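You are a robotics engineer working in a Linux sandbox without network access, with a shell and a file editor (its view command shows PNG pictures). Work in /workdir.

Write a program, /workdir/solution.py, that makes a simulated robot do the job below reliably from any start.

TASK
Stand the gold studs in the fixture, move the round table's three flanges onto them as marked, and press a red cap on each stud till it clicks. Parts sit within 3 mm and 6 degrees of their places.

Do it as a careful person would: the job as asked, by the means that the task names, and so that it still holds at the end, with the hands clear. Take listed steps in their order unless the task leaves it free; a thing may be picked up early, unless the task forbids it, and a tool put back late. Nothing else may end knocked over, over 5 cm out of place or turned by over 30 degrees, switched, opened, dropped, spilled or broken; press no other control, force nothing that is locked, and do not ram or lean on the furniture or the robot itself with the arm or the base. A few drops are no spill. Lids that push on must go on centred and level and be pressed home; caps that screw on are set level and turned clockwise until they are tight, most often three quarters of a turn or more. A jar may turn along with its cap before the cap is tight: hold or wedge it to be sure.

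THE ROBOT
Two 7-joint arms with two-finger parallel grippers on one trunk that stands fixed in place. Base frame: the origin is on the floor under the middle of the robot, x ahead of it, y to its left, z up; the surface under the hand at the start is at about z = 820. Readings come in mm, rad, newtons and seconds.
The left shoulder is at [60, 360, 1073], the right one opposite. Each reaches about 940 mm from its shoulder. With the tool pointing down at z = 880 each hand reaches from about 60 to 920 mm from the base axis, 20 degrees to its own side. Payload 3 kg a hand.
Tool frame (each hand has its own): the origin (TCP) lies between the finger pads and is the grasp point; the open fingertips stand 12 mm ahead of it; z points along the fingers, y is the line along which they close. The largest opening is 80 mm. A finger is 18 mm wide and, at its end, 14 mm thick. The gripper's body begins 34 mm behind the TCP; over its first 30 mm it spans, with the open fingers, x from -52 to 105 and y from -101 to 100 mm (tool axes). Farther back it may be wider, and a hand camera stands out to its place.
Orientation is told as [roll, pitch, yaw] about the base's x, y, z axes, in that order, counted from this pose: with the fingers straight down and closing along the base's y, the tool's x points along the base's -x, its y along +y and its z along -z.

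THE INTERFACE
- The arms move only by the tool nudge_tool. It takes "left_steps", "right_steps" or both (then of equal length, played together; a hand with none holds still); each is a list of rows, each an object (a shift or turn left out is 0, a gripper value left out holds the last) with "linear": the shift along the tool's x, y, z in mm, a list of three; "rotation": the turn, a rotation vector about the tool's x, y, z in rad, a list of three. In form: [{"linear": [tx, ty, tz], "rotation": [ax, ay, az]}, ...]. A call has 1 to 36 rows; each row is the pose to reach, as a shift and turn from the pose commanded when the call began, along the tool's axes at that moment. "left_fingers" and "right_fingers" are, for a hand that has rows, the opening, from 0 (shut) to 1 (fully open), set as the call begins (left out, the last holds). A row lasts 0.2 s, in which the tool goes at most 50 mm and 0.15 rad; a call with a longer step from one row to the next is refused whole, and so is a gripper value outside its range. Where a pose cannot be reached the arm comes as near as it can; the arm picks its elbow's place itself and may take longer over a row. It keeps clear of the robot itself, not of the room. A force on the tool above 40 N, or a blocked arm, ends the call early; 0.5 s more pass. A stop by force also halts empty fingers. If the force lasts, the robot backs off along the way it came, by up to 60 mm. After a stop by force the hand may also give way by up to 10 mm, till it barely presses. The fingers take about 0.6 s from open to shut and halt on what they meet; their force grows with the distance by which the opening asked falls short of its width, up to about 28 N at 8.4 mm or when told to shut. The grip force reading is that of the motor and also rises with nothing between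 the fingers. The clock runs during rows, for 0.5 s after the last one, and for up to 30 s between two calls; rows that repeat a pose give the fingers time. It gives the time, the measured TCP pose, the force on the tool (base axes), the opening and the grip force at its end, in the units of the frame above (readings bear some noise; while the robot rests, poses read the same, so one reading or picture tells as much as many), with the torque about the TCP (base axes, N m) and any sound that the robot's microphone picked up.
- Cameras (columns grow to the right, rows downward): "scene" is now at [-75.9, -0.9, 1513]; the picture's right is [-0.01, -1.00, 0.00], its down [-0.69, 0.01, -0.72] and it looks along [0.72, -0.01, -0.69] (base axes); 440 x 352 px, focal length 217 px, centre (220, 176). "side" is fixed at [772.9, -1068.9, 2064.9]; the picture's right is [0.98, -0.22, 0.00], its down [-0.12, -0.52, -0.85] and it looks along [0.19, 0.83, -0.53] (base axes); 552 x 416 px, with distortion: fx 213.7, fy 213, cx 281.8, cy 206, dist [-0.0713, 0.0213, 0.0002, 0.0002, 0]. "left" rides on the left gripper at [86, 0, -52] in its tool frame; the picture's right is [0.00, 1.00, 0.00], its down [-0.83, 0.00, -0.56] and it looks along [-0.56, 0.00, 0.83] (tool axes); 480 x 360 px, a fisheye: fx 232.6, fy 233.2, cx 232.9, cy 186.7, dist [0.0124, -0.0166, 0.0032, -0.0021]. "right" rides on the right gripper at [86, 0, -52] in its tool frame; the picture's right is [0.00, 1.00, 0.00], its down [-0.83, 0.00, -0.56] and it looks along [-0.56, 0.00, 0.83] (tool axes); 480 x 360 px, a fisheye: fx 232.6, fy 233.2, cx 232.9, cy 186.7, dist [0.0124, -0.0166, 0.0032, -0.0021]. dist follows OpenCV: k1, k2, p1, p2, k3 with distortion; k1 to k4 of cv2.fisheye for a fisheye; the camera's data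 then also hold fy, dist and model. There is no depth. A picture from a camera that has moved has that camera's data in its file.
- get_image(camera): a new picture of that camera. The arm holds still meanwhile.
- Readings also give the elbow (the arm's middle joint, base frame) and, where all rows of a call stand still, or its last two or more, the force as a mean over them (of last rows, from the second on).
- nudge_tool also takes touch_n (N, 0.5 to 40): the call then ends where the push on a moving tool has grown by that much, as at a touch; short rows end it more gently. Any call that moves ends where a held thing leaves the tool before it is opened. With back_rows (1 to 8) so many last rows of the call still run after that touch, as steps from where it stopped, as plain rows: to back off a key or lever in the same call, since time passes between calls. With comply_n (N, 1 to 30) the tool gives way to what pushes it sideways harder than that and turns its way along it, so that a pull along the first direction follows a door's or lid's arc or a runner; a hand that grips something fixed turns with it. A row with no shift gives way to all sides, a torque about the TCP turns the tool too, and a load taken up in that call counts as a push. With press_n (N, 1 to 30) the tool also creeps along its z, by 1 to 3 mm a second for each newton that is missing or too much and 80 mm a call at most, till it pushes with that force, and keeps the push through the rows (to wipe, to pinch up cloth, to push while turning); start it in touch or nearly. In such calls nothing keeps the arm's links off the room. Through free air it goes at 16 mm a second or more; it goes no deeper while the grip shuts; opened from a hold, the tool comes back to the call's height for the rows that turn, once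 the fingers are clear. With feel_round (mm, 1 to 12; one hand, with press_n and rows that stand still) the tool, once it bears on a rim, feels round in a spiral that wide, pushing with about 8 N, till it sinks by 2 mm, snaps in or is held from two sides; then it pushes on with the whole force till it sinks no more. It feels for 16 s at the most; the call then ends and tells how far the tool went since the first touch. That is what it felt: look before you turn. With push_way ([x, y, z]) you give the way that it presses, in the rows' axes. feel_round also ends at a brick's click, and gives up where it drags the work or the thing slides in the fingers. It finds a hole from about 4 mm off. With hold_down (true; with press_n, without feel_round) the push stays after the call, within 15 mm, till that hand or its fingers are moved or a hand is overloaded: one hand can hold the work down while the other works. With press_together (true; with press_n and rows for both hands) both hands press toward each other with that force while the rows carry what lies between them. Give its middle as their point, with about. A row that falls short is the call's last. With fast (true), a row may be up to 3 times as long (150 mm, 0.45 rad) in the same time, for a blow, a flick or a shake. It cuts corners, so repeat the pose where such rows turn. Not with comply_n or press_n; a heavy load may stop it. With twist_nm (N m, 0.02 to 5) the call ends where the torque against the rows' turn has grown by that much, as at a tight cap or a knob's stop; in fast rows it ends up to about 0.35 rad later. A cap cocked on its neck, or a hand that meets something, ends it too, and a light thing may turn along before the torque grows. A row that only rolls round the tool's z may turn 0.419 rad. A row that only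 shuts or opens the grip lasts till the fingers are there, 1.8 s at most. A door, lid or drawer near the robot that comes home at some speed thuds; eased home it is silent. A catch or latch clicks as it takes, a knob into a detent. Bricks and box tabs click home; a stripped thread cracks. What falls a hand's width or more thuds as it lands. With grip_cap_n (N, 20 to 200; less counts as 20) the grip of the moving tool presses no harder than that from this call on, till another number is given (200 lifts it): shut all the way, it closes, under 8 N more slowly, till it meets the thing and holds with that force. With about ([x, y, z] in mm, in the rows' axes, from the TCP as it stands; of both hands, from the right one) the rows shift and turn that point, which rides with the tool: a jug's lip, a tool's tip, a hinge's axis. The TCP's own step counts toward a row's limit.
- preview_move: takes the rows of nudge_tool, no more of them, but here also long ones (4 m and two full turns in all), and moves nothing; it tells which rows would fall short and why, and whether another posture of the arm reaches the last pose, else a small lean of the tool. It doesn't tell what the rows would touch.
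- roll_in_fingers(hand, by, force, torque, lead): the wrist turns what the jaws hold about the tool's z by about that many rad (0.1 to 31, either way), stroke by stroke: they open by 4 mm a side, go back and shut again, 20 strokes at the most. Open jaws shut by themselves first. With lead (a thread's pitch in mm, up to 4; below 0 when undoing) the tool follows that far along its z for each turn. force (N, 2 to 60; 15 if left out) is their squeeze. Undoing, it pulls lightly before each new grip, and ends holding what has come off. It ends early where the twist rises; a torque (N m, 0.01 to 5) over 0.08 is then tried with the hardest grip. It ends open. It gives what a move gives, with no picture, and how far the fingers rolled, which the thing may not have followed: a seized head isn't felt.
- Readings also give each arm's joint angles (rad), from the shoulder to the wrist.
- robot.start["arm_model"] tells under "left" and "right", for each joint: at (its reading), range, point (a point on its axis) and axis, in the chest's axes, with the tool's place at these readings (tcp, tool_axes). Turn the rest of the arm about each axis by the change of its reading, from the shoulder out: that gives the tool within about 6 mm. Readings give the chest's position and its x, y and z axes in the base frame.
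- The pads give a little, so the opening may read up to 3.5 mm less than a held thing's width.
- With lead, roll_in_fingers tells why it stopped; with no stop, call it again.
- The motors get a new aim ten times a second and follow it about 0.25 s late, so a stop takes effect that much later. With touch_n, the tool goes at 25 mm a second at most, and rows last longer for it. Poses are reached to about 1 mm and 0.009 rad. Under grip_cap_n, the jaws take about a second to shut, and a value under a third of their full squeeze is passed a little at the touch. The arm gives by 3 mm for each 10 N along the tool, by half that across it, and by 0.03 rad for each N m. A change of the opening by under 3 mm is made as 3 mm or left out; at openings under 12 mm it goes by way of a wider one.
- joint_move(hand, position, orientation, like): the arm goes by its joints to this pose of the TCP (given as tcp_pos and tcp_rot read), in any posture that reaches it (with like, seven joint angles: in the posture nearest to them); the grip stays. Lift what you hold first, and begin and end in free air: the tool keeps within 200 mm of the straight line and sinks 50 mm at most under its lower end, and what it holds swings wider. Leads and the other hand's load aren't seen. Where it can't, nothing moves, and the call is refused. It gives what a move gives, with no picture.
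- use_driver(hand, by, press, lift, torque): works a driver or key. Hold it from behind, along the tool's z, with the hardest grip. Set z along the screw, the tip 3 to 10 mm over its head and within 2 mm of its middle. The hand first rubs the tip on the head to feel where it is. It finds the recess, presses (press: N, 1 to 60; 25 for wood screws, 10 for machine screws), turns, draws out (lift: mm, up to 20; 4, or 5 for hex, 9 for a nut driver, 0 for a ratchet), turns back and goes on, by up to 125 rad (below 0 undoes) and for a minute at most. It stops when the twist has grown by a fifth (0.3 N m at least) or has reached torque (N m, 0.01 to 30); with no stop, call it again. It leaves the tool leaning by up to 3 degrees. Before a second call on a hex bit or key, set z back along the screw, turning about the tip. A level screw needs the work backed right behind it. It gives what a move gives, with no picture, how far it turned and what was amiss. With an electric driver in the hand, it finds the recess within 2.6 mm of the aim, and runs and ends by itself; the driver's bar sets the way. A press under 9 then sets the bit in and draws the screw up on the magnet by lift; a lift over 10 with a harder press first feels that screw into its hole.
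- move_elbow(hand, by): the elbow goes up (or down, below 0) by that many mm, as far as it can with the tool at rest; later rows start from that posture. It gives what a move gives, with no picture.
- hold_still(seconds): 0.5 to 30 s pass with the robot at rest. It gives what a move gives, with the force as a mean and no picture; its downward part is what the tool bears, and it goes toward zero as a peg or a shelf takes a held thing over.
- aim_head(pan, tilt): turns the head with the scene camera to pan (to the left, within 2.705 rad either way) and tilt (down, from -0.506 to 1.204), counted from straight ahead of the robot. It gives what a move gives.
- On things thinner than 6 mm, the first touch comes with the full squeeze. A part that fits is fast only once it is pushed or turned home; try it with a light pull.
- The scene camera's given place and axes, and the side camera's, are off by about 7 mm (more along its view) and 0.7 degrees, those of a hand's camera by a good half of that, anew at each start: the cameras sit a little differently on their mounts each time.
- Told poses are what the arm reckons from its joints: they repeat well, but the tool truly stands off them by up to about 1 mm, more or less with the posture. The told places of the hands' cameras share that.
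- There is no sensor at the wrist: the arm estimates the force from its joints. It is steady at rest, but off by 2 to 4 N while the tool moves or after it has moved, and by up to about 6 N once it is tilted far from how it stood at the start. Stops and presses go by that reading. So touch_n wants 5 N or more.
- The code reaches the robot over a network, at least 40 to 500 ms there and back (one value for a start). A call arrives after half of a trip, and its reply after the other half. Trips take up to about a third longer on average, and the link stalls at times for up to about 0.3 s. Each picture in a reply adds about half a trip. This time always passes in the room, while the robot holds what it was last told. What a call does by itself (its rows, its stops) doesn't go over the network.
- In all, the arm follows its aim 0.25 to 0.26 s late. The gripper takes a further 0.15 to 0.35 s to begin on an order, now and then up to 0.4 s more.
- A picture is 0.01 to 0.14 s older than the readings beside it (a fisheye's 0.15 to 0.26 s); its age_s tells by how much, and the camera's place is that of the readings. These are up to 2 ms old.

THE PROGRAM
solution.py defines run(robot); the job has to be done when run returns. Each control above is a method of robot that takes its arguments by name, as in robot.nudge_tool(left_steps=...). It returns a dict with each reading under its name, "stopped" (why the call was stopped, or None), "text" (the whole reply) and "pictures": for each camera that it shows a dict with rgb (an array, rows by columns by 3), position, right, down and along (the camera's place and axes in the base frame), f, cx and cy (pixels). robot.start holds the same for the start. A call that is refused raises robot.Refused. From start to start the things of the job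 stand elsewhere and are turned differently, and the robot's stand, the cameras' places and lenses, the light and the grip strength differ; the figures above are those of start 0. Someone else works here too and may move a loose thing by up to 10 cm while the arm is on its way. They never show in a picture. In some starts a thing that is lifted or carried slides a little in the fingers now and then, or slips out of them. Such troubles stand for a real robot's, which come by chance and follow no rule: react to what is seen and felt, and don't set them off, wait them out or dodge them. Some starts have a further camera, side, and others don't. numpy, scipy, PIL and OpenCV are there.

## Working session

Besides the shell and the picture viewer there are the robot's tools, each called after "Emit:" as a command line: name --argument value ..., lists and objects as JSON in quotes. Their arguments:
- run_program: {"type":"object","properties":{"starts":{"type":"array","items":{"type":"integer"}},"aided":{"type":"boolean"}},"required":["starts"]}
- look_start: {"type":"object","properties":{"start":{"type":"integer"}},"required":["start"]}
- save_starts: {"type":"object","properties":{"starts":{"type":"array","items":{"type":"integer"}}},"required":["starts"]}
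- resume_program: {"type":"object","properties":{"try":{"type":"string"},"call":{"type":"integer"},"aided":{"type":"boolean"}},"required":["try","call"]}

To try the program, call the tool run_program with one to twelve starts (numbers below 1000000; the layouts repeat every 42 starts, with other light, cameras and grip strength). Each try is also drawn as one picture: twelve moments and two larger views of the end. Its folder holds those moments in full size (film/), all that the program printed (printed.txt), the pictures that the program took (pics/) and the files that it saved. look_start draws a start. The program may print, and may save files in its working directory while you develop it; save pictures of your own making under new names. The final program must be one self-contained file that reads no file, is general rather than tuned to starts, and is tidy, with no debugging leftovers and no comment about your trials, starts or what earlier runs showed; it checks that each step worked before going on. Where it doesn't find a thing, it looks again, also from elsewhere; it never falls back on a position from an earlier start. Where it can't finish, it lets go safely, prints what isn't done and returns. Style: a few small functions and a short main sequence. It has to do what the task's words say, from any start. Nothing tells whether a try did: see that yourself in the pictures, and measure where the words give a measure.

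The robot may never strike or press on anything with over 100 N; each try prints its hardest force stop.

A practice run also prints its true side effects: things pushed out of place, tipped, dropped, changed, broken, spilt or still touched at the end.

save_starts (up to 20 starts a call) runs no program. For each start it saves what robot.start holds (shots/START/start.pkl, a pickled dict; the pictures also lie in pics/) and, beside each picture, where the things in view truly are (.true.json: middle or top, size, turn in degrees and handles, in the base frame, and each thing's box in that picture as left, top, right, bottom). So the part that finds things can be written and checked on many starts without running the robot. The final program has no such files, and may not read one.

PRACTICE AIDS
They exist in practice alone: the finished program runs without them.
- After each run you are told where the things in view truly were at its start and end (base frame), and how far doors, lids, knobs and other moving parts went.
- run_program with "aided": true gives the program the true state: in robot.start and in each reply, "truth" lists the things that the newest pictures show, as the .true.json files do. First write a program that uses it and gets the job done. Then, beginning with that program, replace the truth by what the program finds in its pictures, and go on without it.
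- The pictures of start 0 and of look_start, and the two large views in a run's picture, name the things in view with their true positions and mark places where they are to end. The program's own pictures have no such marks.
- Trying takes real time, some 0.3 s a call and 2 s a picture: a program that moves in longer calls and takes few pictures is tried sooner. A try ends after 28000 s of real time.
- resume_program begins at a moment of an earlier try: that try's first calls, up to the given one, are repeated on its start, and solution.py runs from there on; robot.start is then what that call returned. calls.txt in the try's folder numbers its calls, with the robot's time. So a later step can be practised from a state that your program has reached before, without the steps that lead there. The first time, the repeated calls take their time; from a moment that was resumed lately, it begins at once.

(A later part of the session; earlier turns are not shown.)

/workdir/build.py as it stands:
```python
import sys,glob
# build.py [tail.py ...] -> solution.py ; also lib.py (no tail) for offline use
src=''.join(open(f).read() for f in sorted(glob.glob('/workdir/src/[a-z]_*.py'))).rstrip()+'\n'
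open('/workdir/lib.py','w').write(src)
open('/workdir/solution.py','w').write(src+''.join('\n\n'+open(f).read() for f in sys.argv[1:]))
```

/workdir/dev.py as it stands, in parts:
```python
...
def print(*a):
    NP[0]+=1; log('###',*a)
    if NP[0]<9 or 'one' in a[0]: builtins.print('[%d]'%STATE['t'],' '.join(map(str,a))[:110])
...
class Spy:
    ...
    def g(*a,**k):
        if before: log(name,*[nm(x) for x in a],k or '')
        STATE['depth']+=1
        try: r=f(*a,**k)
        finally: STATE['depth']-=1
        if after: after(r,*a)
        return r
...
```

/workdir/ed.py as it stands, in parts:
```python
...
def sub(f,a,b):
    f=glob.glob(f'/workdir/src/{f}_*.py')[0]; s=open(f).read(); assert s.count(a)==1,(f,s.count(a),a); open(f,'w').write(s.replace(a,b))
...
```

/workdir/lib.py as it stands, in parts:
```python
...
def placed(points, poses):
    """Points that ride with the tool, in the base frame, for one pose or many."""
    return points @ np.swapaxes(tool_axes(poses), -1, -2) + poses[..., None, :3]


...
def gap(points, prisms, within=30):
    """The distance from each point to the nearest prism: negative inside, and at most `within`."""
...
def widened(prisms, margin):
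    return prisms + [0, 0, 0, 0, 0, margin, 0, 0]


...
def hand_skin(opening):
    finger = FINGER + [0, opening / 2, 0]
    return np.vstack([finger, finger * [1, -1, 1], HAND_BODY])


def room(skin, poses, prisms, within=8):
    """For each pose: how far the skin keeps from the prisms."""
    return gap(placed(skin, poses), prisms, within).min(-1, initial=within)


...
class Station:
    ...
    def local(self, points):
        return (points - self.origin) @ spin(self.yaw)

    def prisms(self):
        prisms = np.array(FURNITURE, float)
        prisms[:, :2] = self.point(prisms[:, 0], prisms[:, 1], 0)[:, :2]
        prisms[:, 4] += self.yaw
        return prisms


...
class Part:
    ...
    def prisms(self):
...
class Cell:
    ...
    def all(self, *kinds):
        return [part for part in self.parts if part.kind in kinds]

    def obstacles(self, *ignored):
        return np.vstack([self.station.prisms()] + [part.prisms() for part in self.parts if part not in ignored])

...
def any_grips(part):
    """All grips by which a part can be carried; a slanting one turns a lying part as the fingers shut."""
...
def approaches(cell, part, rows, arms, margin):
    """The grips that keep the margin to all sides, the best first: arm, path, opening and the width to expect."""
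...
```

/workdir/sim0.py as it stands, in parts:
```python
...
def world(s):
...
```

```bash
cd /workdir && cat src/g_look.py src/j_rake.py
```

```text
# ---------------------------------------------------------------- looking

NEEDED = {"brass": 1, "copper": 1, "blue": 1, "stud": 6, "cap": 6}
SURVEY = {      # place in the station, yaw, elevation and distance of each picture
    "left": [(-250, 30, 830, 75, 55, 200), (-230, 20, 840, 0, 68, 200), (-30, 80, 895, 20, 60, 200),
             (-30, -80, 895, -30, 60, 200), (-110, 0, 895, -170, 85, 200), (-235, -120, 840, -90, 58, 200),
             (-150, 5, 830, -2, 30, 215), (-143, -46, 830, 18, 30, 215), (-124, -84, 830, 34, 30, 215)],
    "right": [(-240, -270, 830, 0, 65, 220), (-105, -270, 830, 90, 75, 230), (-110, -330, 830, 175, 72, 220),
              (-160, -520, 830, 175, 72, 220), (-240, -500, 830, 0, 65, 220), (-170, -420, 830, -70, 65, 230)]}


def look(cell, arm):
    return arm.look().furnish(cell.station.prisms())


def look_at(cell, arms, target, yaw=None, elevation=55, distance=190, earlier=()):
    """A picture of the target from about the given direction, away from the earlier views; None if there is none."""
    turn, slope, pitch = combinations(np.arange(-180, 180, 30), np.unique([elevation, 22, 32, 45, 65]), np.arange(-30, 46, 15))
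    yaws = turn + (yaw or 0)
    ways = UP * np.sin(np.radians(slope))[:, None] - heading(yaws) * np.cos(np.radians(slope))[:, None]
    poses = pose_at(target + distance * ways, yaws, pitch)
    poses[:, :3] -= tool_axes(poses) @ CAMERA
    good = (slope - pitch >= 40) & (slope - pitch <= 88) & (first_hits(target, ways, widened(cell.station.prisms(), 3)) > distance)
    for view in earlier:
        good &= ways @ unit(view.eye - target) < 0.9
    good[good] = clear(hand_skin(max(arm.width for arm in arms)), poses[good], cell.obstacles(), 8)
    costs = 2 * abs(slope - elevation) + 0.5 * abs(pitch) + abs(turn) * (yaw is not None)
    option = cell.begin((arm, [pose]) for arm, pose, _ in cell.ranked(arms, poses[good], costs[good]))
    return option and look(cell, option[0])


def allowed(station, kind, point):
    """Whether a part of the job can be there; spare parts and brass fittings lie elsewhere."""
    x, y, z = station.local(point)
    if np.hypot(x, y) < TABLE_RADIUS and z > 880:
        return kind in FLANGES
    return z < 890 and -510 < x < (-200 if kind in FLANGES else -20) and -760 < y < 450 and not (
        x > -275 and y > 220 or x > -100 and y < -630)


def review(cell, views):
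    """Brings what is known of the parts up to date with the views."""
    for part in cell.all(*NEEDED):
        near = [view for view in best_views(views, part.kind, part.centre) if norm(view.eye - part.centre) < 270]
        if near and not covered(cell, part) and part.support(near)[0] > 0.7:
            part.fit(near, free=len(near) > 1)
            part.settle(near)
            if not part.shows_in(near):
                cell.parts.remove(part)
    for kind in lacking(cell):
        found = discover(kind, views, cell.parts, lambda *place: allowed(cell.station, *place))
        cell.parts += found[:NEEDED[kind] - len(cell.all(kind))]


def covered(cell, part):
    """Whether a stud has a flange or a cap on it."""
    return part.kind == "stud" and any(
        other.centre[2] > BAR_TOP and norm(other.centre[:2] - part.centre[:2]) < (50 if other.flat else 5)
        for other in cell.all("cap", *FLANGES))


def lacking(cell):
    return [kind for kind, count in NEEDED.items() if len(cell.all(kind)) < count]


def look_round(cell, target, count=2):
    views = []
    for _ in range(count):
        views += filter(None, [look_at(cell, cell.arms, target, earlier=views)])
    review(cell, views)
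    return views


def take_pictures(cell, arm):
    views = [look_at(cell, [arm], cell.station.point(x, y, z), *direction) for x, y, z, *direction in SURVEY[arm.side]]
    return [view for view in views if view]


def find_station(cell):
    """Finds the station roughly, from high above."""
    cell.park(cell.right)
    for x, y in ((480, 180), (560, 60), (480, 300), (420, 60)):
        cell.left.move(pose_at([x, y, 1150], 0))
        score, station = spot_station(cell.left.look().furnish([block(-2000, 2000, -2000, 2000, BENCH)]))
        if score > 0.35:
            return station
    raise Trouble("the fixture was not found")


def survey(cell):
    """Measures the station and both cameras, and finds the parts."""
    cell.station, views = find_station(cell), []
    for arm in cell.arms:
        pictures, station = take_pictures(cell, arm), cell.station
        for _ in range(3):
            station, share = calibrate(arm, pictures, station)
            if share > 0.75:
                break
        else:
            raise Trouble("the station was not made out")
        if arm is cell.left:
            cell.station = station
        arm.bias = cell.station.point(-220, -300, 0) - station.point(-220, -300, 0)
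        arm.pose[:3] += arm.bias
        for view in pictures:
            view.tcp = view.tcp + arm.bias
            view.remount(arm.mount)
        views += [view.furnish(cell.station.prisms()) for view in pictures]
    review(cell, views)
    search(cell, views)


def search(cell, views=()):
    """Looks for lacking parts at the places that the views do not show well, the nearest first."""
    x, y = combinations(np.arange(-490, -30, 25), np.arange(-740, 300, 25))
    floor = cell.station.point(x, y, 843 - 14 * (abs(x - FIXTURE_X) > 25))
    top = cell.station.point(*ring(120, 6)[:, :2].T, TABLE_TOP + 6)
    places = np.vstack([top, floor[gap(floor, cell.station.prisms()) > 0]])
    while lacking(cell):
        places = places[[any(allowed(cell.station, kind, place) for kind in lacking(cell)) for place in places]]
        for view in views:
            places = places[np.isnan(view.sample("light", places)) | (norm(places - view.eye, axis=1) > 270)]
        if not len(places):
            raise Trouble(f"not all parts were found ({', '.join(lacking(cell))})")
        place = min(places, key=lambda place: norm(place - (cell.station.point(-180, -150, 830) if cell.focus is None else cell.focus)))
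        places, views = places[norm(places - place, axis=1) > 30], look_round(cell, place)


# ---------------------------------------------------------------- pushing parts to where the fingers can take them

RAKE_PLACE, RAKE_LEVELS, RAKE_OVER = (-180, -940, 823), (828.5, 834.5), 841.5
RAKE_HOLDS = combinations(np.arange(-180, 180, 15), (0, 18, 35, 45, 53))      # the hand's turn and pitch
RAKE_SKIN = np.vstack([SKINS["rake"], rod(10, (-14, -30), 3) - [46, 0, 0]])
RAKE_EDGES = [      # a point on the edge, the angle of its normal, and how unsure a push with it is
    (34.7, 21.2, 61, 0), (42.6, 16.8, 61, 3), (26.8, 25.6, 61, 3), (49.6, 13, 61, 10), (57.3, 6.5, 30, 22), (59, 0, 0, 26),
    (0, 35.5, 90, 12), (-34.7, 21.2, 119, 0), (-26.8, 25.6, 119, 3)]
RAKE_HOLE = [(0, 0, normal, -10) for normal in (30, 90, 150)]       # a lying cap is caught in the middle hole
EASY_PLACES = np.array([      # where the hand gets at a part, and how narrow each place is
    *((-191, y, 0) for y in range(-120, 121, 20)), (-175, -128, 0), (-160, -138, 0), (-145, -143, 0), (-128, -154, 8),
    (-113, -167, 12), (-101, -175, 12), (-89, -181, 10), (-76, -188, 8), (-66, -201, 3), (-55, -208, 3),
    (-55, -265, 0), (-65, -285, 0), (-70, -305, 0), (-75, -325, 0), (-135, -350, 0)])


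def rake_hands(rakes, turns, pitches):
    """Poses of a hand that holds the rake by its rear stud; with no turn, the fingers point along the rake."""
    return pose_at(rakes[..., :3] - 46 * heading(rakes[..., 3]) + 21 * UP, rakes[..., 3] + 180 + turns, pitches)


def rake_grips(rake, turns, pitches, costs=0):
    """Grips on either stud of the rake."""
    hands = np.vstack([rake_hands(rake.pose + [0, 0, 0, end, 0], turns, pitches) for end in (0, 180)])
    return np.c_[hands, np.full(len(hands), 10), np.resize(costs + 0.2 * pitches + 10 * (abs(turns) < 25), len(hands))]


def find_rake(cell):
    """Looks for the spare studded flange, which serves as a rake, where it was last or where it belongs."""
    place = cell.rake.centre if cell.rake else cell.station.point(*RAKE_PLACE)
    cell.parts, views = [part for part in cell.parts if part is not cell.rake], []
    for _ in range(4):
        views += filter(None, [look_at(cell, cell.arms, place * [1, 1, 0] + 823 * UP, None, 65, 200, views)])
        if len(views) > 1:
            rake = best_part("rake", views, grid(120, 6) + [*place[:2], 823])
            if rake.shows_in(views):
                if cell.rake and abs(wrap(rake.pose[3] - cell.rake.pose[3])) > 90:
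                    rake.pose[3] += 180
                cell.rake, cell.parts = rake, cell.parts + [rake]
                return
    raise Trouble("the spare flange was not found")


def rake_is_out(cell):
    if cell.rake_home is None:
        return False
    change = cell.rake.pose - cell.rake_home
    return norm(change[:3]) > 15 or abs(wrap(change[3])) > 15


def move_rake(cell, arms):
    """Carries the rake to the free bench, where both hands can take it in any way."""
    arm = pick(cell, cell.rake, lambda rake: rake_grips(rake, *RAKE_HOLDS), arms)
    if not arm:
        raise Trouble("the spare flange is out of reach")
    set_aside(cell, arm)


def fetch_rake(cell):
    if cell.rake not in cell.parts:
        find_rake(cell)
    if cell.rake_home is None:
        cell.rake_home = cell.rake.pose.copy()
    if not rake_is_out(cell):
        move_rake(cell, [cell.right])


def return_rake(cell):
    """Puts the rake back as it was found, by a grip that also suits that place."""
    if cell.rake not in cell.parts:
        return find_rake(cell)
    arm, home = cell.right, Part("rake", cell.rake_home)
    hands = rake_grips(home, *RAKE_HOLDS)[:, :5]
    costs = 2 * arm.strain(hands) + 500 * (room(hand_skin(25), hands, cell.obstacles(cell.rake)[1:]) < 7)
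    if not pick(cell, cell.rake, lambda rake: rake_grips(rake, *RAKE_HOLDS) + np.outer(costs, np.arange(7) == 6), [arm]):
        return move_rake(cell, cell.arms)
    offsets, turns = np.vstack([ring(0, 1), ring(8, 6)] * 3), np.repeat([0, -5, 5], 7)
    poses = resting(arm, home.centre + offsets, home.pose[3] - arm.grip[3] + turns, arm.pose[4])
    put_down(cell, arm, poses, norm(offsets, axis=1) + abs(turns))


def goals_for(cell, part):
    """The easy places that are in reach, not crowded, and not where the part already is: x, y, z and narrowness."""
    goals = cell.station.point(*EASY_PLACES.T[:2], 822.5)
    hands = pose_at(goals + 15 * UP, bearing(goals - cell.station.origin), 17)
    usable = (np.minimum(*(arm.strain(hands) for arm in cell.arms)) < 85) & (norm((goals - part.centre)[:, :2], axis=1) > 10)
    crowded = gap(goals, cell.obstacles(part, cell.rake)[len(FURNITURE):]) < 30
    return np.c_[goals, EASY_PLACES[:, 2] + 40 * crowded][usable]


def remoteness(cell, goals, points):
    """How far points on the bench are from the goals; a push that is barred counts as a long way."""
    points = (points * [1, 1, 0] + 822.5 * UP)[:, None]
    ways, prisms = goals[:, :3] - points, cell.station.prisms()[1:]
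    ahead = gap(points + np.linspace(0.1, 1, 10)[:, None, None, None] * ways, prisms, 6).min(0) < 5
    behind = gap(points - 30 * unit(ways) + 10 * UP, prisms, 16) < 15
    under = np.maximum(TABLE_RADIUS - norm((points[:, 0] - cell.station.origin)[:, :2], axis=1), 0)
    lengths = norm(ways, axis=-1)
    return (lengths + goals[:, 3] + (lengths > 10) * (150 * ahead + 90 * behind)).min(1) + under


def barriers(cell, margin, *ignored):
    """What a pushing tool has to avoid: the furniture, by the margin, and the loose parts."""
    prisms = cell.obstacles(cell.rake, *ignored)
    return np.vstack([widened(prisms[1:len(FURNITURE)], margin), widened(prisms[len(FURNITURE):], 1.5)])


def strokes(cell, part, skin, starts, margin, within, ignored=()):
    """Straight pushes that bring a part nearer to an easy place, and within so much of it: cost, start's number, shift.

    The best come first; pushes like those that were made before cost more."""
    (poses, ways, doubts), prisms, goals = starts, barriers(cell, margin, part, *ignored), goals_for(cell, part)
    doubts = doubts + sum(30 * (norm(poses[:, :3] - pose[:3], axis=1) + abs(wrap(poses[:, 3] - pose[3])) < 25) for pose in cell.pushes)
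    foot, others = part.points()[part.points()[:, 2] < part.centre[2]] + UP, cell.obstacles(part, cell.rake, *ignored)
    k, found, most = np.arange(len(poses)), [], min(within, remoteness(cell, goals, part.centre[None])[0] - 6)
    for length in (0, *range(8, 32, 4), *range(32, 150, 8)):
        moves = max(length - 5, 0) * heading(np.arange(0, 360, 10))
        passable = gap(foot + moves[:, None], others, 4).min(1) > min(gap(foot, others).min(), 0.5) - 0.3
        k = k[passable[ways[k] // 10]]
        k = k[clear(skin, shifted(poses[k], length * heading(ways[k])), prisms)]
        left = remoteness(cell, goals, part.centre + moves)[ways[k] // 10]
        found.append(np.c_[doubts[k] * (0.5 + length / 60) + 0.15 * length + left, k, length * heading(ways[k])][left < most])
    found = np.vstack(found)
    return [(cost, int(k), np.array(shift)) for cost, k, *shift in found[np.argsort(found[:, 0])]]


def sweep(arm, poses, rise):
    """Feels its way from pose to pose as far as it gets, and comes back; given a rise, it lifts off the last stretch."""
    with ExitStack() as way_back:
        if not any(way_back.enter_context(arm.visit(pose, step=5, force=9)) for pose in poses[:-1]):
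            start = arm.pose
            arm.feel(poses[-1], step=5, force=9)
            arm.nudge(between(arm.pose, shifted(arm.pose, rise * UP) if rise else start, 12, 5))


def find_again(cell, part, start, end):
    """Looks for a part after a push from start to end."""
    cell.parts.remove(part)
    cell.pushes.append(start)
    cell.focus = part.centre + (end - start)[:3]
    look_round(cell, cell.focus)


def finger_starts(cell, part, sides):
    """Poses of the hand with the fingertip between two sides (tool y) just behind the part; the ways; how unsure that is."""
    way, yaw, pitch, aside, level = combinations(np.arange(0, 360, 10), np.arange(0, 360, 15), (0, 16, -16, 35), (0, -6, 6), (2, 5, 8))
    poses = pose_at(np.outer(part.points()[:, 2].min() + level + tip_drop(pitch), UP), yaw, pitch)
    tips, ahead = placed(np.array([*product((-9, 9), sides, (12.5, 4))]), poses) * [1, 1, 0], heading(way)
    slack = 3.5 + np.einsum("ijk,ik->ij", tips - tips.mean(1, keepdims=True), ahead).max(1) + (
        (part.centre - part.points()) @ ahead.T).max(0)
    poses[:, :2] = (part.centre - tips.mean(1) - slack[:, None] * ahead + aside[:, None] * heading(way + 90))[:, :2]
    doubts = 0.5 * abs((way - yaw + 45) % 90 - 45) + 1.5 * abs(aside) + 0.1 * abs(pitch) + level
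    return poses, way, doubts + np.minimum(*(arm.strain(poses) for arm in cell.arms))


def shove_plans(cell, part, within):
    """Pushes with the shut fingers or with one finger of the open hand, the best first: arm, path and opening."""
    found = []
    for opening, sides in ((0, (-14, 14)), (80, (40, 54)), (80, (-54, -40))):
        starts = finger_starts(cell, part, sides)
        found += [(cost, starts[0][k], shift, opening)
                  for cost, k, shift in strokes(cell, part, hand_skin(opening), starts, 1.5, within)[:80]]
    for _, start, shift, opening in sorted(found, key=lambda stroke: stroke[0]):
        for arm, pose, _ in cell.ranked(cell.arms, start[None], 0):
            path = way_in(pose, opening, widened(cell.obstacles(), 0.5), np.zeros((0, 3)), [])
            if path:
                yield arm, path + [shifted(pose, shift)], opening


def shove(cell, part, within):
    """Pushes a part with a fingertip; tells whether there was a stroke for it."""
    option = cell.begin(shove_plans(cell, part, within))
    if option:
        (arm, (_, near, start, end), opening), planned, cell.focus = option, part.centre, part.centre
        arm.fingers(opening)
        arm.move(near)
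        confirm(cell, part, look(cell, arm))
        if norm(part.centre - planned) < 3:
            sweep(arm, [start, end], 0)
            find_again(cell, part, start, end)
    return bool(option)


def rake_starts(part):
    """Poses of the rake with an edge just behind the part, the ways to push from them, and how unsure that is."""
    levels = [level for level in RAKE_LEVELS if level - 2 < part.points()[:, 2].max()]
    edges = np.array(RAKE_EDGES + RAKE_HOLE if part.kind == "cap" and part.lying else RAKE_EDGES)
    way, edge, mirror, lean, level = combinations(np.arange(0, 360, 10), range(len(edges)), (1, -1), (0, -12, 12, -24, 24), levels)
    x, y, normal, doubt = (edges[edge] * np.c_[mirror ** 2, mirror, mirror, mirror ** 2]).T
    facing, yaw = heading(way + lean), way + lean - normal
    slack = np.where(edge < len(RAKE_EDGES), 4.5 + ((part.centre - part.points()) @ facing.T).max(0), -3)
    rakes = pose_at(part.centre - slack[:, None] * facing - x[:, None] * heading(yaw) - y[:, None] * heading(yaw + 90), yaw)
    rakes[:, 2] = level
    return rakes, way, doubt + 0.5 * abs(lean) + 3 * (level - RAKE_LEVELS[0])


def rake_ways(rake, prisms):
    """Ways for the rake to its first pose: down from above, level in under the round table, and down again."""
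    lifted = pose_at([*rake[:2], RAKE_OVER], rake[3])
    for length, early, way in product((0, 30, 60, 95, 130), (0, 16), heading(np.arange(0, 360, 20))):
        path = [shifted(lifted, length * way + 90 * UP), shifted(lifted, length * way), shifted(lifted, early * way), rake]
        if early <= length and (length or way[0] == 1) and clear(RAKE_SKIN, trace(path, 6), prisms).all():
            yield np.array(path)


def rake_plans(cell, part, margin, *limits):
    """The strokes that a hand can make, the best first: arm, the rake's path and last rise, and the grip's turn and pitch."""
    (turns, pitches), hand, alone = RAKE_HOLDS, hand_skin(10), Part("rake", pose_at([0, 0, 823], 0))
    usable = np.flatnonzero(clear(hand_skin(25), rake_hands(alone.pose, turns, pitches), alone.prisms(), 1.5))
    fitting, ways, starts, prisms = {}, {}, rake_starts(part), barriers(cell, 2)
    for _, key, shift in strokes(cell, part, RAKE_SKIN, starts, margin, *limits):
        rake, holds = starts[0][key], fitting.get(key, usable)
        rise = (RAKE_OVER - rake[2]) * (norm(rake[:2] - part.centre[:2]) < 10)
        for share in (0, 1, 0.5, 0.25, 0.75)[key in fitting:]:
            holds = holds[clear(hand, rake_hands(shifted(rake, share * shift), turns[holds], pitches[holds]), prisms)]
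            fitting.setdefault(key, holds)
        holds = holds[clear(hand, rake_hands(shifted(rake, shift + rise * UP), turns[holds], pitches[holds]), prisms)]
        costs = 0.2 * pitches[holds] + 10 * (abs(np.sin(np.radians(turns[holds]))) < 0.4)
        for arm, _, k in cell.ranked(cell.arms, rake_hands(rake, turns[holds], pitches[holds]), costs)[:6]:
            turn, pitch = turns[holds[k]], pitches[holds[k]]
            if key not in ways:
                ways[key] = list(islice(rake_ways(rake, barriers(cell, margin)), 30))
            for path in ways[key]:
                hands = rake_hands(trace(path, 5), turn, pitch)
                if arm.strain(hands).max() < 85 and clear(hand, hands, prisms).all():
                    yield arm, np.vstack([path, shifted(rake, shift)]), rise, turn, pitch
                    break
            else:
                fitting[key] = fitting[key][fitting[key] != holds[k]]


def rake_out(cell, part, *limits):
    """Draws a part some way out from under the round table; tells whether there was a stroke for it."""
    for arm, path, rise, turn, pitch in islice(rake_plans(cell, part, *limits), 12):
        fetch_rake(cell)
        hands = rake_hands(path, turn, pitch)
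        hands[:, 3] = arm.wound(hands[-2])[3]
        if pick(cell, cell.rake, lambda rake: rake_grips(rake, np.array([turn]), pitch), [arm]):
            if cell.try_travel(arm, hands):
                sweep(arm, hands[1:], rise)
            set_aside(cell, arm)
            find_again(cell, part, *path[-2:])
            return True
    return False
```

```bash
cd /workdir && cat t_grasp.py sim0.py gs.sh t_x.py t_gather.py ed.py lg.sh
```

```text
from sim0 import *
import sys
def graspable(c,p,m): return next(approaches(c,p,any_grips(p),c.arms,m),None)
def name(c,p): return '%s%s(%d,%d)'%(p.kind,'L'*int(p.lying),*c.station.local(p.centre)[:2])
for s in [int(a) for a in sys.argv[1].split(',') if a] if ',' in sys.argv[1] else range(int(sys.argv[1]),42,2):
    c=world(s); t=time.time(); out=[]; c.rake=Part('rake',pose_at([0,0,823],0)); n=0
    for p in c.all('stud','cap'):
        x,y,_=c.station.local(p.centre)
        if y<-460 or x<-240: c.parts.remove(p)
    while c.all('stud','cap') and n<9:
        left=sorted(c.all('stud','cap'),key=lambda p:-norm(c.station.local(p.centre)[:2])); done=False
        for m in (2.4,1.4,'shove','rake5','rake2',0.3,'rake5a','rake2a','shovea','rake2i',-2.2):
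            for p in left:
                if m=='roll' and not(p.kind=='cap' and p.lying): continue
                if m in('shove','shovea'):
                    t1=time.time(); o=next(shove_plans(c,p,999 if m[-1]=='a' else 20),None)
                    if o:
                        d=(o[1][-1]-o[1][-2])[:3]; a=name(c,p); p.pose=shifted(p.pose,d-4*unit(d)); n+=1
                        out.append('%s %s->%s p%d o%d %.0fs'%(m,a,name(c,p)[-11:],o[1][-1][4],o[2],time.time()-t1)); done=True; break
                elif str(m)[:4]=='rake':
                    t1=time.time(); o=next(rake_plans(c,p,int(m[4]),999 if m[-1] in 'ai' else 22,left if m[-1]=='i' else ()),None)
                    if o:
                        d=o[1][-1,:3]-o[1][-2,:3]; a=name(c,p); p.pose=shifted(p.pose,d-5*unit(d)); n+=1
                        out.append('R%s %s->%s p%d %.0fs'%(m[4:]+'H'*int(o[2]>0),a,name(c,p)[-11:],o[4],time.time()-t1)); done=True; break
                elif norm(c.station.local(p.centre)[:2])>170 and graspable(c,p,m):
                    c.parts.remove(p); done=True
                    if m<2: out.append('m%.1f %s'%(m,name(c,p)))
            if done: break
            if '-v' in sys.argv: print('  no',m,'%.0fs'%(time.time()-t),out[-1:],flush=True)
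        if not done: break
    print(s,'%.0fs'%(time.time()-t),' ; '.join(out),'| LEFT' if c.all('stud','cap') else '',*[name(c,p) for p in c.all('stud','cap')],flush=True)
# offline world from truth
from ol import *
class FakeRobot:
    start={**{s+'_tcp_pos':np.array([400,480*g,1080.]) for s,g in(('left',1),('right',-1))},**{s+'_tcp_rot':[0,0,0] for s in('left','right')},**{s+'_grip_width':80 for s in('left','right')}}
def world(s):
    c=Cell(FakeRobot()); c.station=Station(np.array([*C[str(s)],0.]),0.)
    for t in ALL[str(s)]:
        k=KIND[t['name']]; ce=np.array(t['centre'],float)
        if k in FLANGES: pose=pose_at(ce,t['yaw'])
        elif t['tilt']<45: pose=pose_at(ce+[0,0,.5*(ce[2]==838)],0)
        elif k=='cap': pose=pose_at(ce,t['yaw']-90,-t['tilt'])
        else: pose=pose_at(ce,t['yaw']+90,-97)
        c.parts.append(Part(k,pose))
    return c
#!/bin/bash
(timeout 560 python t_grasp.py ${1:-0} > /tmp/g0.txt 2>&1 &) ; timeout 560 python t_grasp.py ${2:-1} > /tmp/g1.txt 2>&1; while pgrep -f t_grasp.py >/dev/null; do sleep 3; done; cat /tmp/g0.txt /tmp/g1.txt | sort -n | awk 'NF>2' | sed -E 's/ [0-9]+s ;/;/g; s/->[a-zA-Z]*/>/g; s/ p[0-9]+//g' | cut -c1-330
from sim0 import *
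c=world(14); print(c.station.origin)
p=min(c.all('cap'),key=lambda p:norm(c.station.local(p.centre)[:2]-[-163,-176]))
c.parts=[q for q in c.parts if q.flat or q is p]
P=c.obstacles(p)
rows=any_grips(p)
rm=np.array([room(hand_skin(r[5]+3.5),r[:5],P[1:],5) for r in rows])
for k in np.argsort(-rm)[:5]:
    r=rows[k]; g=[gap(placed(hand_skin(r[5]+3.5),r[:5]),P[i:i+1]).min() for i in range(1,len(P))]
    pts=placed(hand_skin(r[5]+3.5),r[:5]); j=np.argmin(gap(pts,P[1:]))
    print(round(float(rm[k]),1),np.r_[c.station.local(r[:3]),r[3:]].round(1),[(P[i+1][:2]-c.station.origin[:2],round(float(g[i]),1)) for i in np.argsort(g)[:3]],hand_skin(r[5]+3.5)[j])
for m in (-1.5,-2.2,-3,-4): print(m,[(np.r_[c.station.local(o[1][-1][:3]),o[1][-1][3:]],o[2]) for o in islice(approaches(c,p,rows,c.arms,m),2)])
GATHER_ONLY=True; LIMIT=1300
_at=at_hand
def at_hand(cell,part): return cell.station.local(part.centre)[1]<-335 or cell.station.local(part.centre)[0]<-300 or _at(cell,part)
import glob
def sub(f,a,b):
    f=glob.glob(f'/workdir/src/{f}_*.py')[0]; s=open(f).read(); assert s.count(a)==1,(f,s.count(a),a); open(f,'w').write(s.replace(a,b))
def cut(f,a,b,new):
    """replace from the start of a up to (not including) b; b=None: to the end"""
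    f=glob.glob(f'/workdir/src/{f}_*.py')[0]; s=open(f).read(); assert s.count(a)==1,(f,s.count(a),a); i=s.index(a); j=len(s) if b is None else s.index(b,i+1); open(f,'w').write(s[:i]+new+s[j:])
#!/bin/bash
# lg.sh run from to [width]: compact log between sim times
awk -v a=$2 -v b=$3 '{t=substr($0,2,4)+0; if(t>=a&&t<=b) print}' runs/$1/log.txt | sed -E "s/^\[ *([0-9]+)\| *[0-9]+\|c([0-9]+)\|v([0-9]+)\] */\1 c\2 v\3 /; s/np.float64//; s/stop: None//; s/ +/ /g; s/\[ /[/g; s/'//g; s/(left|right)_fingers/f/" | cut -c1-${4:-190}
```

```bash
cd /workdir && cat src/d_station.py | head -75; cat src/e_parts.py
```

```text
# ---------------------------------------------------------------- the station, measured from the round table's axis

FIXTURE_X, SEATS_Y = -240.0, (150.0, 25.0, -100.0)
LANDMARKS = [("light", -277.4, -262.2, y - 37.3, y + 37.3, 824.4) for y in SEATS_Y] + [
    ("dark", -140.6, -119.6, -294.5, -205.5, 860.5), ("light", -275.0, -195.0, -501.0, -337.0, 828.0)]
BAR = ("light", -261.1, -218.9, -161.2, 211.4, BAR_TOP)
PAD = np.array([[9.5, 1.5, 8.7], [9.5, 8.8, 8.7], [9.5, 8.8, -5.4], [-9.5, 8.8, -5.4], [-9.5, 1.5, -5.4]])
FURNITURE = [
    block(-510, 2000, -2000, 2000, BENCH),
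    post(0, 0, TABLE_RADIUS, TABLE_TOP, 876), post(0, 0, 72, 876), block(-90, 90, -90, 90, 830),        # round table
    *(post(x, y, 6.5, 839) for x, y in product((-78, 78), repeat=2)),
    post(0, 0, 30, 891.5, 880), *([*(spin(turn) @ [x, y, 0])[:2], 14, 4, turn + 57 * np.sign(y * (128 - x)), 0, 880, 891]
                                  for turn, x, y in product(range(0, 360, 90), (100, 156), (-38, 38))),
    [130, -130, 42, 11, -45, 0, 906, 917], post(109, -109, 9, 975, 899), post(156, -156, 25, 990),       # its sensor
    [135, -135, 35, 8, -45, 0, 915, 995],
    block(-278, -205, -161, 211, 824), block(-261, -219, -161, 211, BAR_TOP),                           # fixture
    block(-227.5, -112.5, -311, -188.5, 860), post(-184, -284, 13, 871), post(-184, -223, 14, 868),     # control box
    [-184, -223, 16, 4.5, 45, 0, 700, 883], block(-145, -124, -329, -170, 823), block(-216, -194, -329, -170, 823),
    [-81, -237, 32, 3.5, 4, 0, 700, 824], [0, -227, 51, 4, 10, 0, 700, 824],                            # its cable
    post(-105, -405, 45, 870), block(-275, -195, -501, -337, 828),                                      # cup, plate
    block(-15, 200, -470, -280, 856), block(8, 60, -456, -382, 865), block(55, 200, -465, -285, 869),   # scale
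    block(-90, -20, -620, -475, 830), block(-95, -50, -730, -640, 850),                                 # bolts, gauge
    block(-135, -55, -885, -765, 858), block(0, 200, -900, -520, 1150), block(-270, 200, 225, 450, 865),     # test rig, trays
]


class Station:
    """Where the station stands."""

    def __init__(self, origin, yaw):
        self.origin, self.yaw = origin, yaw

    def point(self, *local):
        return self.origin + np.stack(np.broadcast_arrays(*local), -1) @ spin(self.yaw).T

    def local(self, points):
        return (points - self.origin) @ spin(self.yaw)

    def prisms(self):
        prisms = np.array(FURNITURE, float)
        prisms[:, :2] = self.point(prisms[:, 0], prisms[:, 1], 0)[:, :2]
        prisms[:, 4] += self.yaw
        return prisms


def spot_station(view):
    """Searches a picture for the landmarks together: the best match's score, and the station that it gives."""
    best = (0, None)
    for yaw in range(-12, 13, 2):
        score = 0
        for colour, x0, x1, y0, y1, z in LANDMARKS:
            pattern = np.pad(np.ones((round((x1 - x0) / 2.5), round((y1 - y0) / 2.5)), np.float32), [(2, 2), (5, 5)])
            xs = 500 + (x0 + x1) / 2 + 2.5 * (np.arange(240 + len(pattern)) - (len(pattern) - 1) / 2)
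            ys = -250 + (y0 + y1) / 2 + 2.5 * (np.arange(380 + len(pattern.T)) - (len(pattern.T) - 1) / 2)
            plan = np.nan_to_num(abs(view.sample(colour, Station(np.zeros(3), yaw).point(xs[:, None], ys, z))), nan=1)
            plan[::2, ::2] += 0.1
            score = score + cv2.matchTemplate(plan, pattern, cv2.TM_CCOEFF_NORMED) * (1 if colour == "light" else -1)
        row, column = np.unravel_index(score.argmax(), score.shape)
        if score.max() / len(LANDMARKS) > best[0]:
            best = score.max() / len(LANDMARKS), Station(spin(yaw) @ [500 + 2.5 * row, -250 + 2.5 * column, 0], yaw)
    return best


def outline(corners, eye):
    """Points along a line through the corners, and the normals to their right as the eye sees them."""
    sides = [(np.linspace(a, b, int(norm(b - a) / 10) + 6)[1:-1], b - a) for a, b in zip(corners, corners[1:])]
    return np.vstack([points for points, _ in sides]), np.vstack([unit(np.cross(way, eye - points)) for points, way in sides])


def edge_rows(view, colour, points, normals, reach, station=None):
    """One equation for each edge point: how the mount and the station move it, its offset in pixels, and a weight."""
    shifts, falls = view.edge_shifts(colour, points, normals, reach)
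    rows = np.c_[-normals @ view.axes.T, -np.cross(points - view.eye, normals) @ view.axes.T, np.zeros((len(points), 3))]


# ---------------------------------------------------------------- parts

def rod(radius, ends, levels):
    return np.vstack([ring(radius, 10) @ spin(18.0 * level) + z * UP for level, z in enumerate(np.linspace(*ends, levels))])


def flange_outline(offset):
    """Points round a flange and round its middle hole, moved out of the metal by the offset."""
    normals = heading(np.r_[0:61.1:30.5, 61.1, 61.1, 61.1, 61.1, 75.5])
    quarter = np.array([[46.0, 0, 0]]) * np.r_[1, 1, 1, 0.75, 0.5, 0.25, 0, 0][:, None]
    quarter = quarter + normals * (35.5 + offset - quarter[:, :1] * 22.5 / 46)
    quarters = [quarter * [x, y, 1] for x, y in product((1, -1), repeat=2)]
    return np.vstack(quarters + [ring(22.5 - offset, 16)])


COLOURS = {"stud": "gold", "cap": "red", "brass": "warm", "copper": "warm", "blue": "blue", "rake": "steel"}
FLANGES = ("brass", "copper", "blue")
PLATE = np.vstack([flange_outline(0) + 3 * UP, flange_outline(0) - 3 * UP])
SKINS = {"stud": np.vstack([rod(9, (15.5, 18.5), 2), rod(5, (-18.5, 10), 5)]), "cap": rod(7, (-12, 12), 4),
         "rake": np.vstack([PLATE] + [rod(5, (-31, -8), 4) + [x, 0, 0] for x in (-46, 46)]), **dict.fromkeys(FLANGES, PLATE)}
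DIAMETER, LYING = {"stud": 10, "cap": 14}, {"stud": -97, "cap": -90}
POSTURES = {kind: ((0, [0]), (pitch, range(0, 360, 20))) for kind, pitch in LYING.items()}
OFFSETS = np.array([-1.1, -3.0, 1.1, 3.0])
ROUND_OUTLINES = {      # along the axis, radius, and angle round the axis, counted from across the line of sight
    "stud": np.array([*product((-16, -10, -4, 2, 8), [5], (0, 180)), *product([-18.5], [4.6], (-50, -90, -130)),
                      *product([18.5], [9], range(10, 171, 26)), *product([15.5], [9], (-12, -38, -142, -168))]),
    "cap": np.array([*product((-10, -5, 0, 5, 10), [7], (0, 180)), *product([12], [7], range(30, 151, 30)),
                     *product([-12], [7], range(-150, -29, 30))])}


def flat_outlines(kind, poses, eye):
    """Points just inside and just outside the outline of a flange; only the rake's top face shows its colour."""
    points = placed(flange_outline(0), poses)
    normals = placed(flange_outline(1), poses) - points
    points = points + 3 * UP * np.sign(np.sum(normals * (points - eye), -1, keepdims=True) + 1e6 * (kind == "rake"))
    return np.concatenate([points + offset * normals for offset in OFFSETS], 1)


def round_outlines(kind, poses, eye):
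    """Points just inside and just outside the outline that a round part shows to the eye."""
    along, radius, angle = ROUND_OUTLINES[kind].T[..., None]
    axis, sight = tool_axes(poses)[:, None, :, 2], unit(poses[:, None, :3] - eye)
    across = unit(np.cross(axis, sight))
    upward, sideways = np.cross(sight, across) * np.sin(np.radians(angle)), across * np.cos(np.radians(angle))
    rim = np.cross(axis, across) * np.sign(np.sum(axis * sight, -1, keepdims=True)) * np.sin(np.radians(angle))
    points = poses[:, None, :3] + along * axis + radius * (sideways + rim)
    points[..., 2] = np.maximum(points[..., 2], BAR_TOP * (poses[:, 2:3] > BAR_TOP + 12))       # a pocket hides a stud's foot
    return np.concatenate([points + offset * (sideways + upward) for offset in OFFSETS], 1)


class Part:
    """A loose part, with a pose like a hand's: it stands at pitch 0, and lying, its foot points along the yaw."""

    def __init__(self, kind, pose):
        self.kind, self.pose, self.flat = kind, pose, kind not in POSTURES

    @property
    def centre(self):
        return self.pose[:3]

    @property
    def lying(self):
        return 45 < abs(self.pose[4]) < 135

    @property
    def standing(self):
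        return abs(self.pose[4]) <= 45

    def points(self):
        return placed(SKINS[self.kind], self.pose)

    def prisms(self):
        (x, y, z, yaw, _), top = self.pose, self.points()[:, 2].max()
        if self.flat:
            studs = [post(*(self.centre + end * heading(yaw))[:2], 5, top) for end in (-46, 46) if self.kind == "rake"]
            return [[x, y, half, 0, yaw, radius, z - 15, z + 3] for half, radius in ((0, 35.5), (25, 25), (46, 13))] + studs
        if self.kind == "cap":
            return [[x, y, 12, 7, yaw, 0, 700, top] if self.lying else post(x, y, 7, top)]
        if self.lying:
            return [[x, y, 18.5, 5, yaw, 0, 700, z + 6], [*placed(17 * UP[None], self.pose)[0, :2], 2, 9, yaw, 0, 700, top]]
        return [post(x, y, 9, z - 15), post(x, y, 5, top)]

    def contrast(self, view, poses):
        """For each pose and outline point: how much more of the part's colour is inside than outside."""
        points = (flat_outlines if self.flat else round_outlines)(self.kind, poses, view.eye)
        inside, outside = np.split(view.sample(COLOURS[self.kind], points), 2, 1)
        if self.kind == "rake":     # steel has little colour, so a step in brightness counts too
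            within, without = np.split(view.sample("light", points), 2, 1)
            inside = inside + np.minimum(3 * abs(within - without) / (within + without + 0.1), 0.5)
        return inside - outside

    def choose(self, views, poses):
        """Takes the pose that matches best, of those that are not sunk into the bench."""
        poses = poses[placed(SKINS[self.kind][::3], poses)[..., 2].min(1) > BENCH - 1.5]
        scores = sum(np.nan_to_num(self.contrast(view, poses) - 0.2).mean(1) for view in views)
        self.pose = poses[np.argmax(scores)]
        return scores.max()

    def fit(self, views, free=False):
        """Moves the pose to the best match nearby; only a free fit changes the height and the pitch."""
        steps = [3, 3, 3 * free, 4 if self.flat else 12 * self.lying, 5 * (free and self.lying)]
        moves = np.array(list(product(*([0, -step, step] if step else [0] for step in steps))))
        for scale in (1, 1, 0.5, 0.5, 0.25, 0.25, 0.12, 0.12, 0.06):
            score = self.choose(views, self.pose + scale * moves)
        return score

    def settle(self, views):
        """A part that seems to be all but at rest on the bench or on the round table is taken to be so."""
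        resting = pose_at(self.centre, self.pose[3], LYING[self.kind] if self.lying else self.pose[4])
        resting[2] += BENCH - placed(SKINS[self.kind], resting)[:, 2].min()
        if self.flat and self.centre[2] > 880:
            resting[2] = np.clip(self.centre[2], TABLE_TOP + 3.5, TABLE_TOP + 6)
        if abs(resting[2] - self.pose[2]) < (5 if self.flat else 2.2):
            self.pose = resting
            self.fit(views)

    def shade(self, views, colour, points):
        """The colour at points of the part, given in its own frame, in all the views that show them."""
        values = np.hstack([view.sample(colour, placed(points, self.pose)) for view in views])
        return values[np.isfinite(values)]

    def orient(self, view):
        """Turns a cap's pose end for end if a close view shows its dark bore at the other end than its foot."""
        facing = tool_axes(self.pose)[:, 2] @ unit(view.eye - self.centre)
        end = self.shade([view], "light", np.vstack([ring(4, 12), ring(2, 8)]) + 12 * np.sign(facing) * UP)
        if self.kind == "cap" and abs(facing) > 0.72 and norm(view.eye - self.centre) < 150 and len(end) > 15:
            if (np.percentile(end, 10) < 0.6 * np.percentile(end, 90)) != (facing > 0):
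                self.pose = pose_at(self.centre, self.pose[3] + 180, -180 - self.pose[4] if self.lying else 180 - self.pose[4])

    def support(self, views):
        """How much of the part is in sight, summed over the views, and how well that much matches."""
        contrast = np.hstack([self.contrast(view, self.pose[None])[0] for view in views])
        seen = np.isfinite(contrast)
        return seen.mean() * len(views), contrast[seen].sum() / max(seen.sum(), 1)

    def shows_in(self, views):
        seen, match = self.support(views)
        if seen < 0.35 or match < 0.4:
            return False
        if COLOURS[self.kind] == "warm":
            return (np.percentile(self.shade(views, "ruddy", flange_outline(-5)), 75) > 0.42) == (self.kind == "copper")
        return True


def grid(reach, step):
    return np.array([[x, y, 0] for x, y in product(np.arange(-reach, reach + 1, step), repeat=2)])


def best_views(views, kind, centre):
    """The nearest views that show the place; flat parts must not be seen too much from the side."""
    flat = kind not in POSTURES
    views = [view for view in views if np.isfinite(view.sample("light", centre + ring(30 if flat else 8))).mean() > 0.4
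             and norm(view.eye - centre) < 450 and unit(view.eye - centre)[2] > 0.42 * flat]
    return sorted(views, key=lambda view: norm(view.eye - centre))[:4]


def best_part(kind, views, centres):
    """The part of this kind, about one of the centres, that matches the views best."""
    found = []
    for pitch, yaws in POSTURES.get(kind, [(0, range(0, 180, 10))]):
        part = Part(kind, None)
        part.choose(views[:3], np.vstack([pose_at(centres, yaw, pitch) for yaw in yaws]))
        found.append((part.fit(views, free=len(views) > 1), part))
    part = max(found, key=lambda pair: pair[0])[1]
    part.settle(views)
    return part


def discover(kind, views, known, allowed):
    """The parts of a kind that the views show, besides the known ones, at allowed places; the surest come first."""
    found, flat = [], kind not in POSTURES
    for view in views:
        for spot, area in view.blobs(COLOURS[kind], known + found):
            back = (view.eye - spot) / (view.eye - spot)[2]
            near = best_views(views, kind, spot + 7 * back)
            if area < (500 if flat else 40) or not allowed(kind, spot) or not near:
                continue
            rises = [6 if spot[2] > BAR_TOP + 5 else 3] if flat else [1, 7, 13, 19, 25]
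            part = best_part(kind, near, np.vstack([spot + rise * back + (grid(30, 6) if flat else grid(8, 4)) for rise in rises]))
            if part.shows_in(near) and allowed(kind, part.centre) and all(
                    norm(part.centre - other.centre) > (30 if other.flat and flat else 10) for other in known + found):
                found.append(part)
    return sorted(found, key=lambda part: -np.prod(part.support(best_views(views, kind, part.centre) or views)))
```

```bash
cd /workdir && cat > t_x.py <<'E'
from sim0 import *
c=world(14); print(c.station.origin)
p=min(c.all('cap'),key=lambda p:norm(c.station.local(p.centre)[:2]-[-163,-176]))
print(np.r_[c.station.local(p.centre),p.pose[3:]])
c.parts=[q for q in c.parts if q.flat or q is p]
P=c.obstacles(p)
rows=any_grips(p)
rm=np.array([room(hand_skin(r[5]+3.5),r[:5],P[1:],5) for r in rows])
for k in np.argsort(-rm)[:8]:
    r=rows[k]; g=[gap(placed(hand_skin(r[5]+3.5),r[:5]),P[i:i+1]).min() for i in range(1,len(P))]
    pts=placed(hand_skin(r[5]+3.5),r[:5]); j=np.argmin(gap(pts,P[1:]))
    print(round(float(rm[k]),1),np.r_[c.station.local(r[:3]),r[3:]].round(1),[((P[i+1][:2]-c.station.origin[:2]).round(),round(float(g[i]),1)) for i in np.argsort(g)[:3]],hand_skin(r[5]+3.5)[j],
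      'self',room(hand_skin(r[5]+3.5),r[:5],np.array(p.prisms())).round(1),'bench',room(hand_skin(r[5]+3.5),r[:5],P[:1]).round(1))
E
python t_x.py; ls runs | tail -20
```

```text
[815.  75.   0.]
[-163. -176.  827. -210.  -90.]
-1.2 [-160.7 -167.3  837.4 -285.    -6.    28.    63.9] [(array([0., 0.]), -1.2), (array([-170., -250.]), -0.8), (array([-134., -250.]), 1.0)] [ -19.5 -102.   -45. ] self 2.9 bench 4.0
-1.4 [-160.7 -167.3  836.1 -285.    -6.    28.    62.6] [(array([-170., -250.]), -1.4), (array([0., 0.]), -1.2), (array([-134., -250.]), -0.3)] [ 10.15 -40.75 -23.  ] self 2.9 bench 2.7
-2.3 [-159.6 -167.7  836.1 -292.5    6.    26.    52.1] [(array([0., 0.]), -2.3), (array([-170., -250.]), -0.7), (array([-134., -250.]), -0.3)] [-52.   -14.   -55.33] self 1.9 bench 2.7
-2.6 [-160.7 -167.3  834.7 -285.    -6.    28.    59.9] [(array([0., 0.]), -2.6), (array([-134., -250.]), -1.7), (array([-170., -250.]), -1.4)] [-52.  -14.  -45.5] self 2.9 bench 1.3
-2.7 [-163.  -176.   835.4 -277.5   12.    28.    48.9] [(array([0., 0.]), -2.7), (array([-170., -250.]), -2.7), (array([-134., -250.]), -1.7)] [-52.   -14.   -55.33] self 2.0 bench 1.3
-2.7 [-162.6 -173.   835.4 -277.5   12.    28.    49.1] [(array([0., 0.]), -2.7), (array([-134., -250.]), -0.8), (array([-170., -250.]), 0.3)] [-52.   -14.   -55.33] self 2.0 bench 1.3
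-2.7 [-163.  -179.   834.7 -270.     6.    28.    60.2] [(array([0., 0.]), -2.7), (array([-134., -250.]), -1.4), (array([-170., -250.]), -0.8)] [  -6.5 -102.   -45. ] self 1.9 bench 1.3
-2.7 [-163.  -176.   834.7 -270.     6.    28.    52. ] [(array([0., 0.]), -2.7), (array([-134., -250.]), -1.1), (array([-205., -250.]), 1.2)] [  -6.5 -102.   -45. ] self 2.5 bench 1.3
019_start33
019_start37
019_start38
019_start4
019_start40
019_start41
020_start0
021_start0
022_start28
022_start32
023_start28
023_start32
024_start20
024_start22
024_start41
024_start8
025_start8
026_start8
027_start8
028_start8
```

```bash
cd /workdir && python - <<'E'
from ed import *
sub('a','''    return prisms + [0, 0, 0, 0, 0, margin, 0, 0]''','''    """Prisms that are wider by the margin; one below zero also makes them lower."""
    return prisms + [0, 0, 0, 0, 0, margin, 0, min(margin, 0)]''')
E
python build.py dev.py && cat >> t_x.py <<'E'
for m in (0.3,-1,-1.5,-2.2): print(m,[(np.r_[c.station.local(o[1][-1][:3]),o[1][-1][3:]],o[2]) for o in islice(approaches(c,p,rows,c.arms,m),3)])
E
python t_x.py | tail -4
```

```text
0.3 []
-1 []
-1.5 []
-2.2 [(array([-160.67, -167.31,  836.07,   75.  ,   -6.  ]), np.float64(43.0)), (array([-160.67, -167.31,  837.37,   75.  ,   -6.  ]), np.float64(43.0)), (array([-160.67, -167.31,  836.07,   75.  ,   -6.  ]), np.float64(31.5))]
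```

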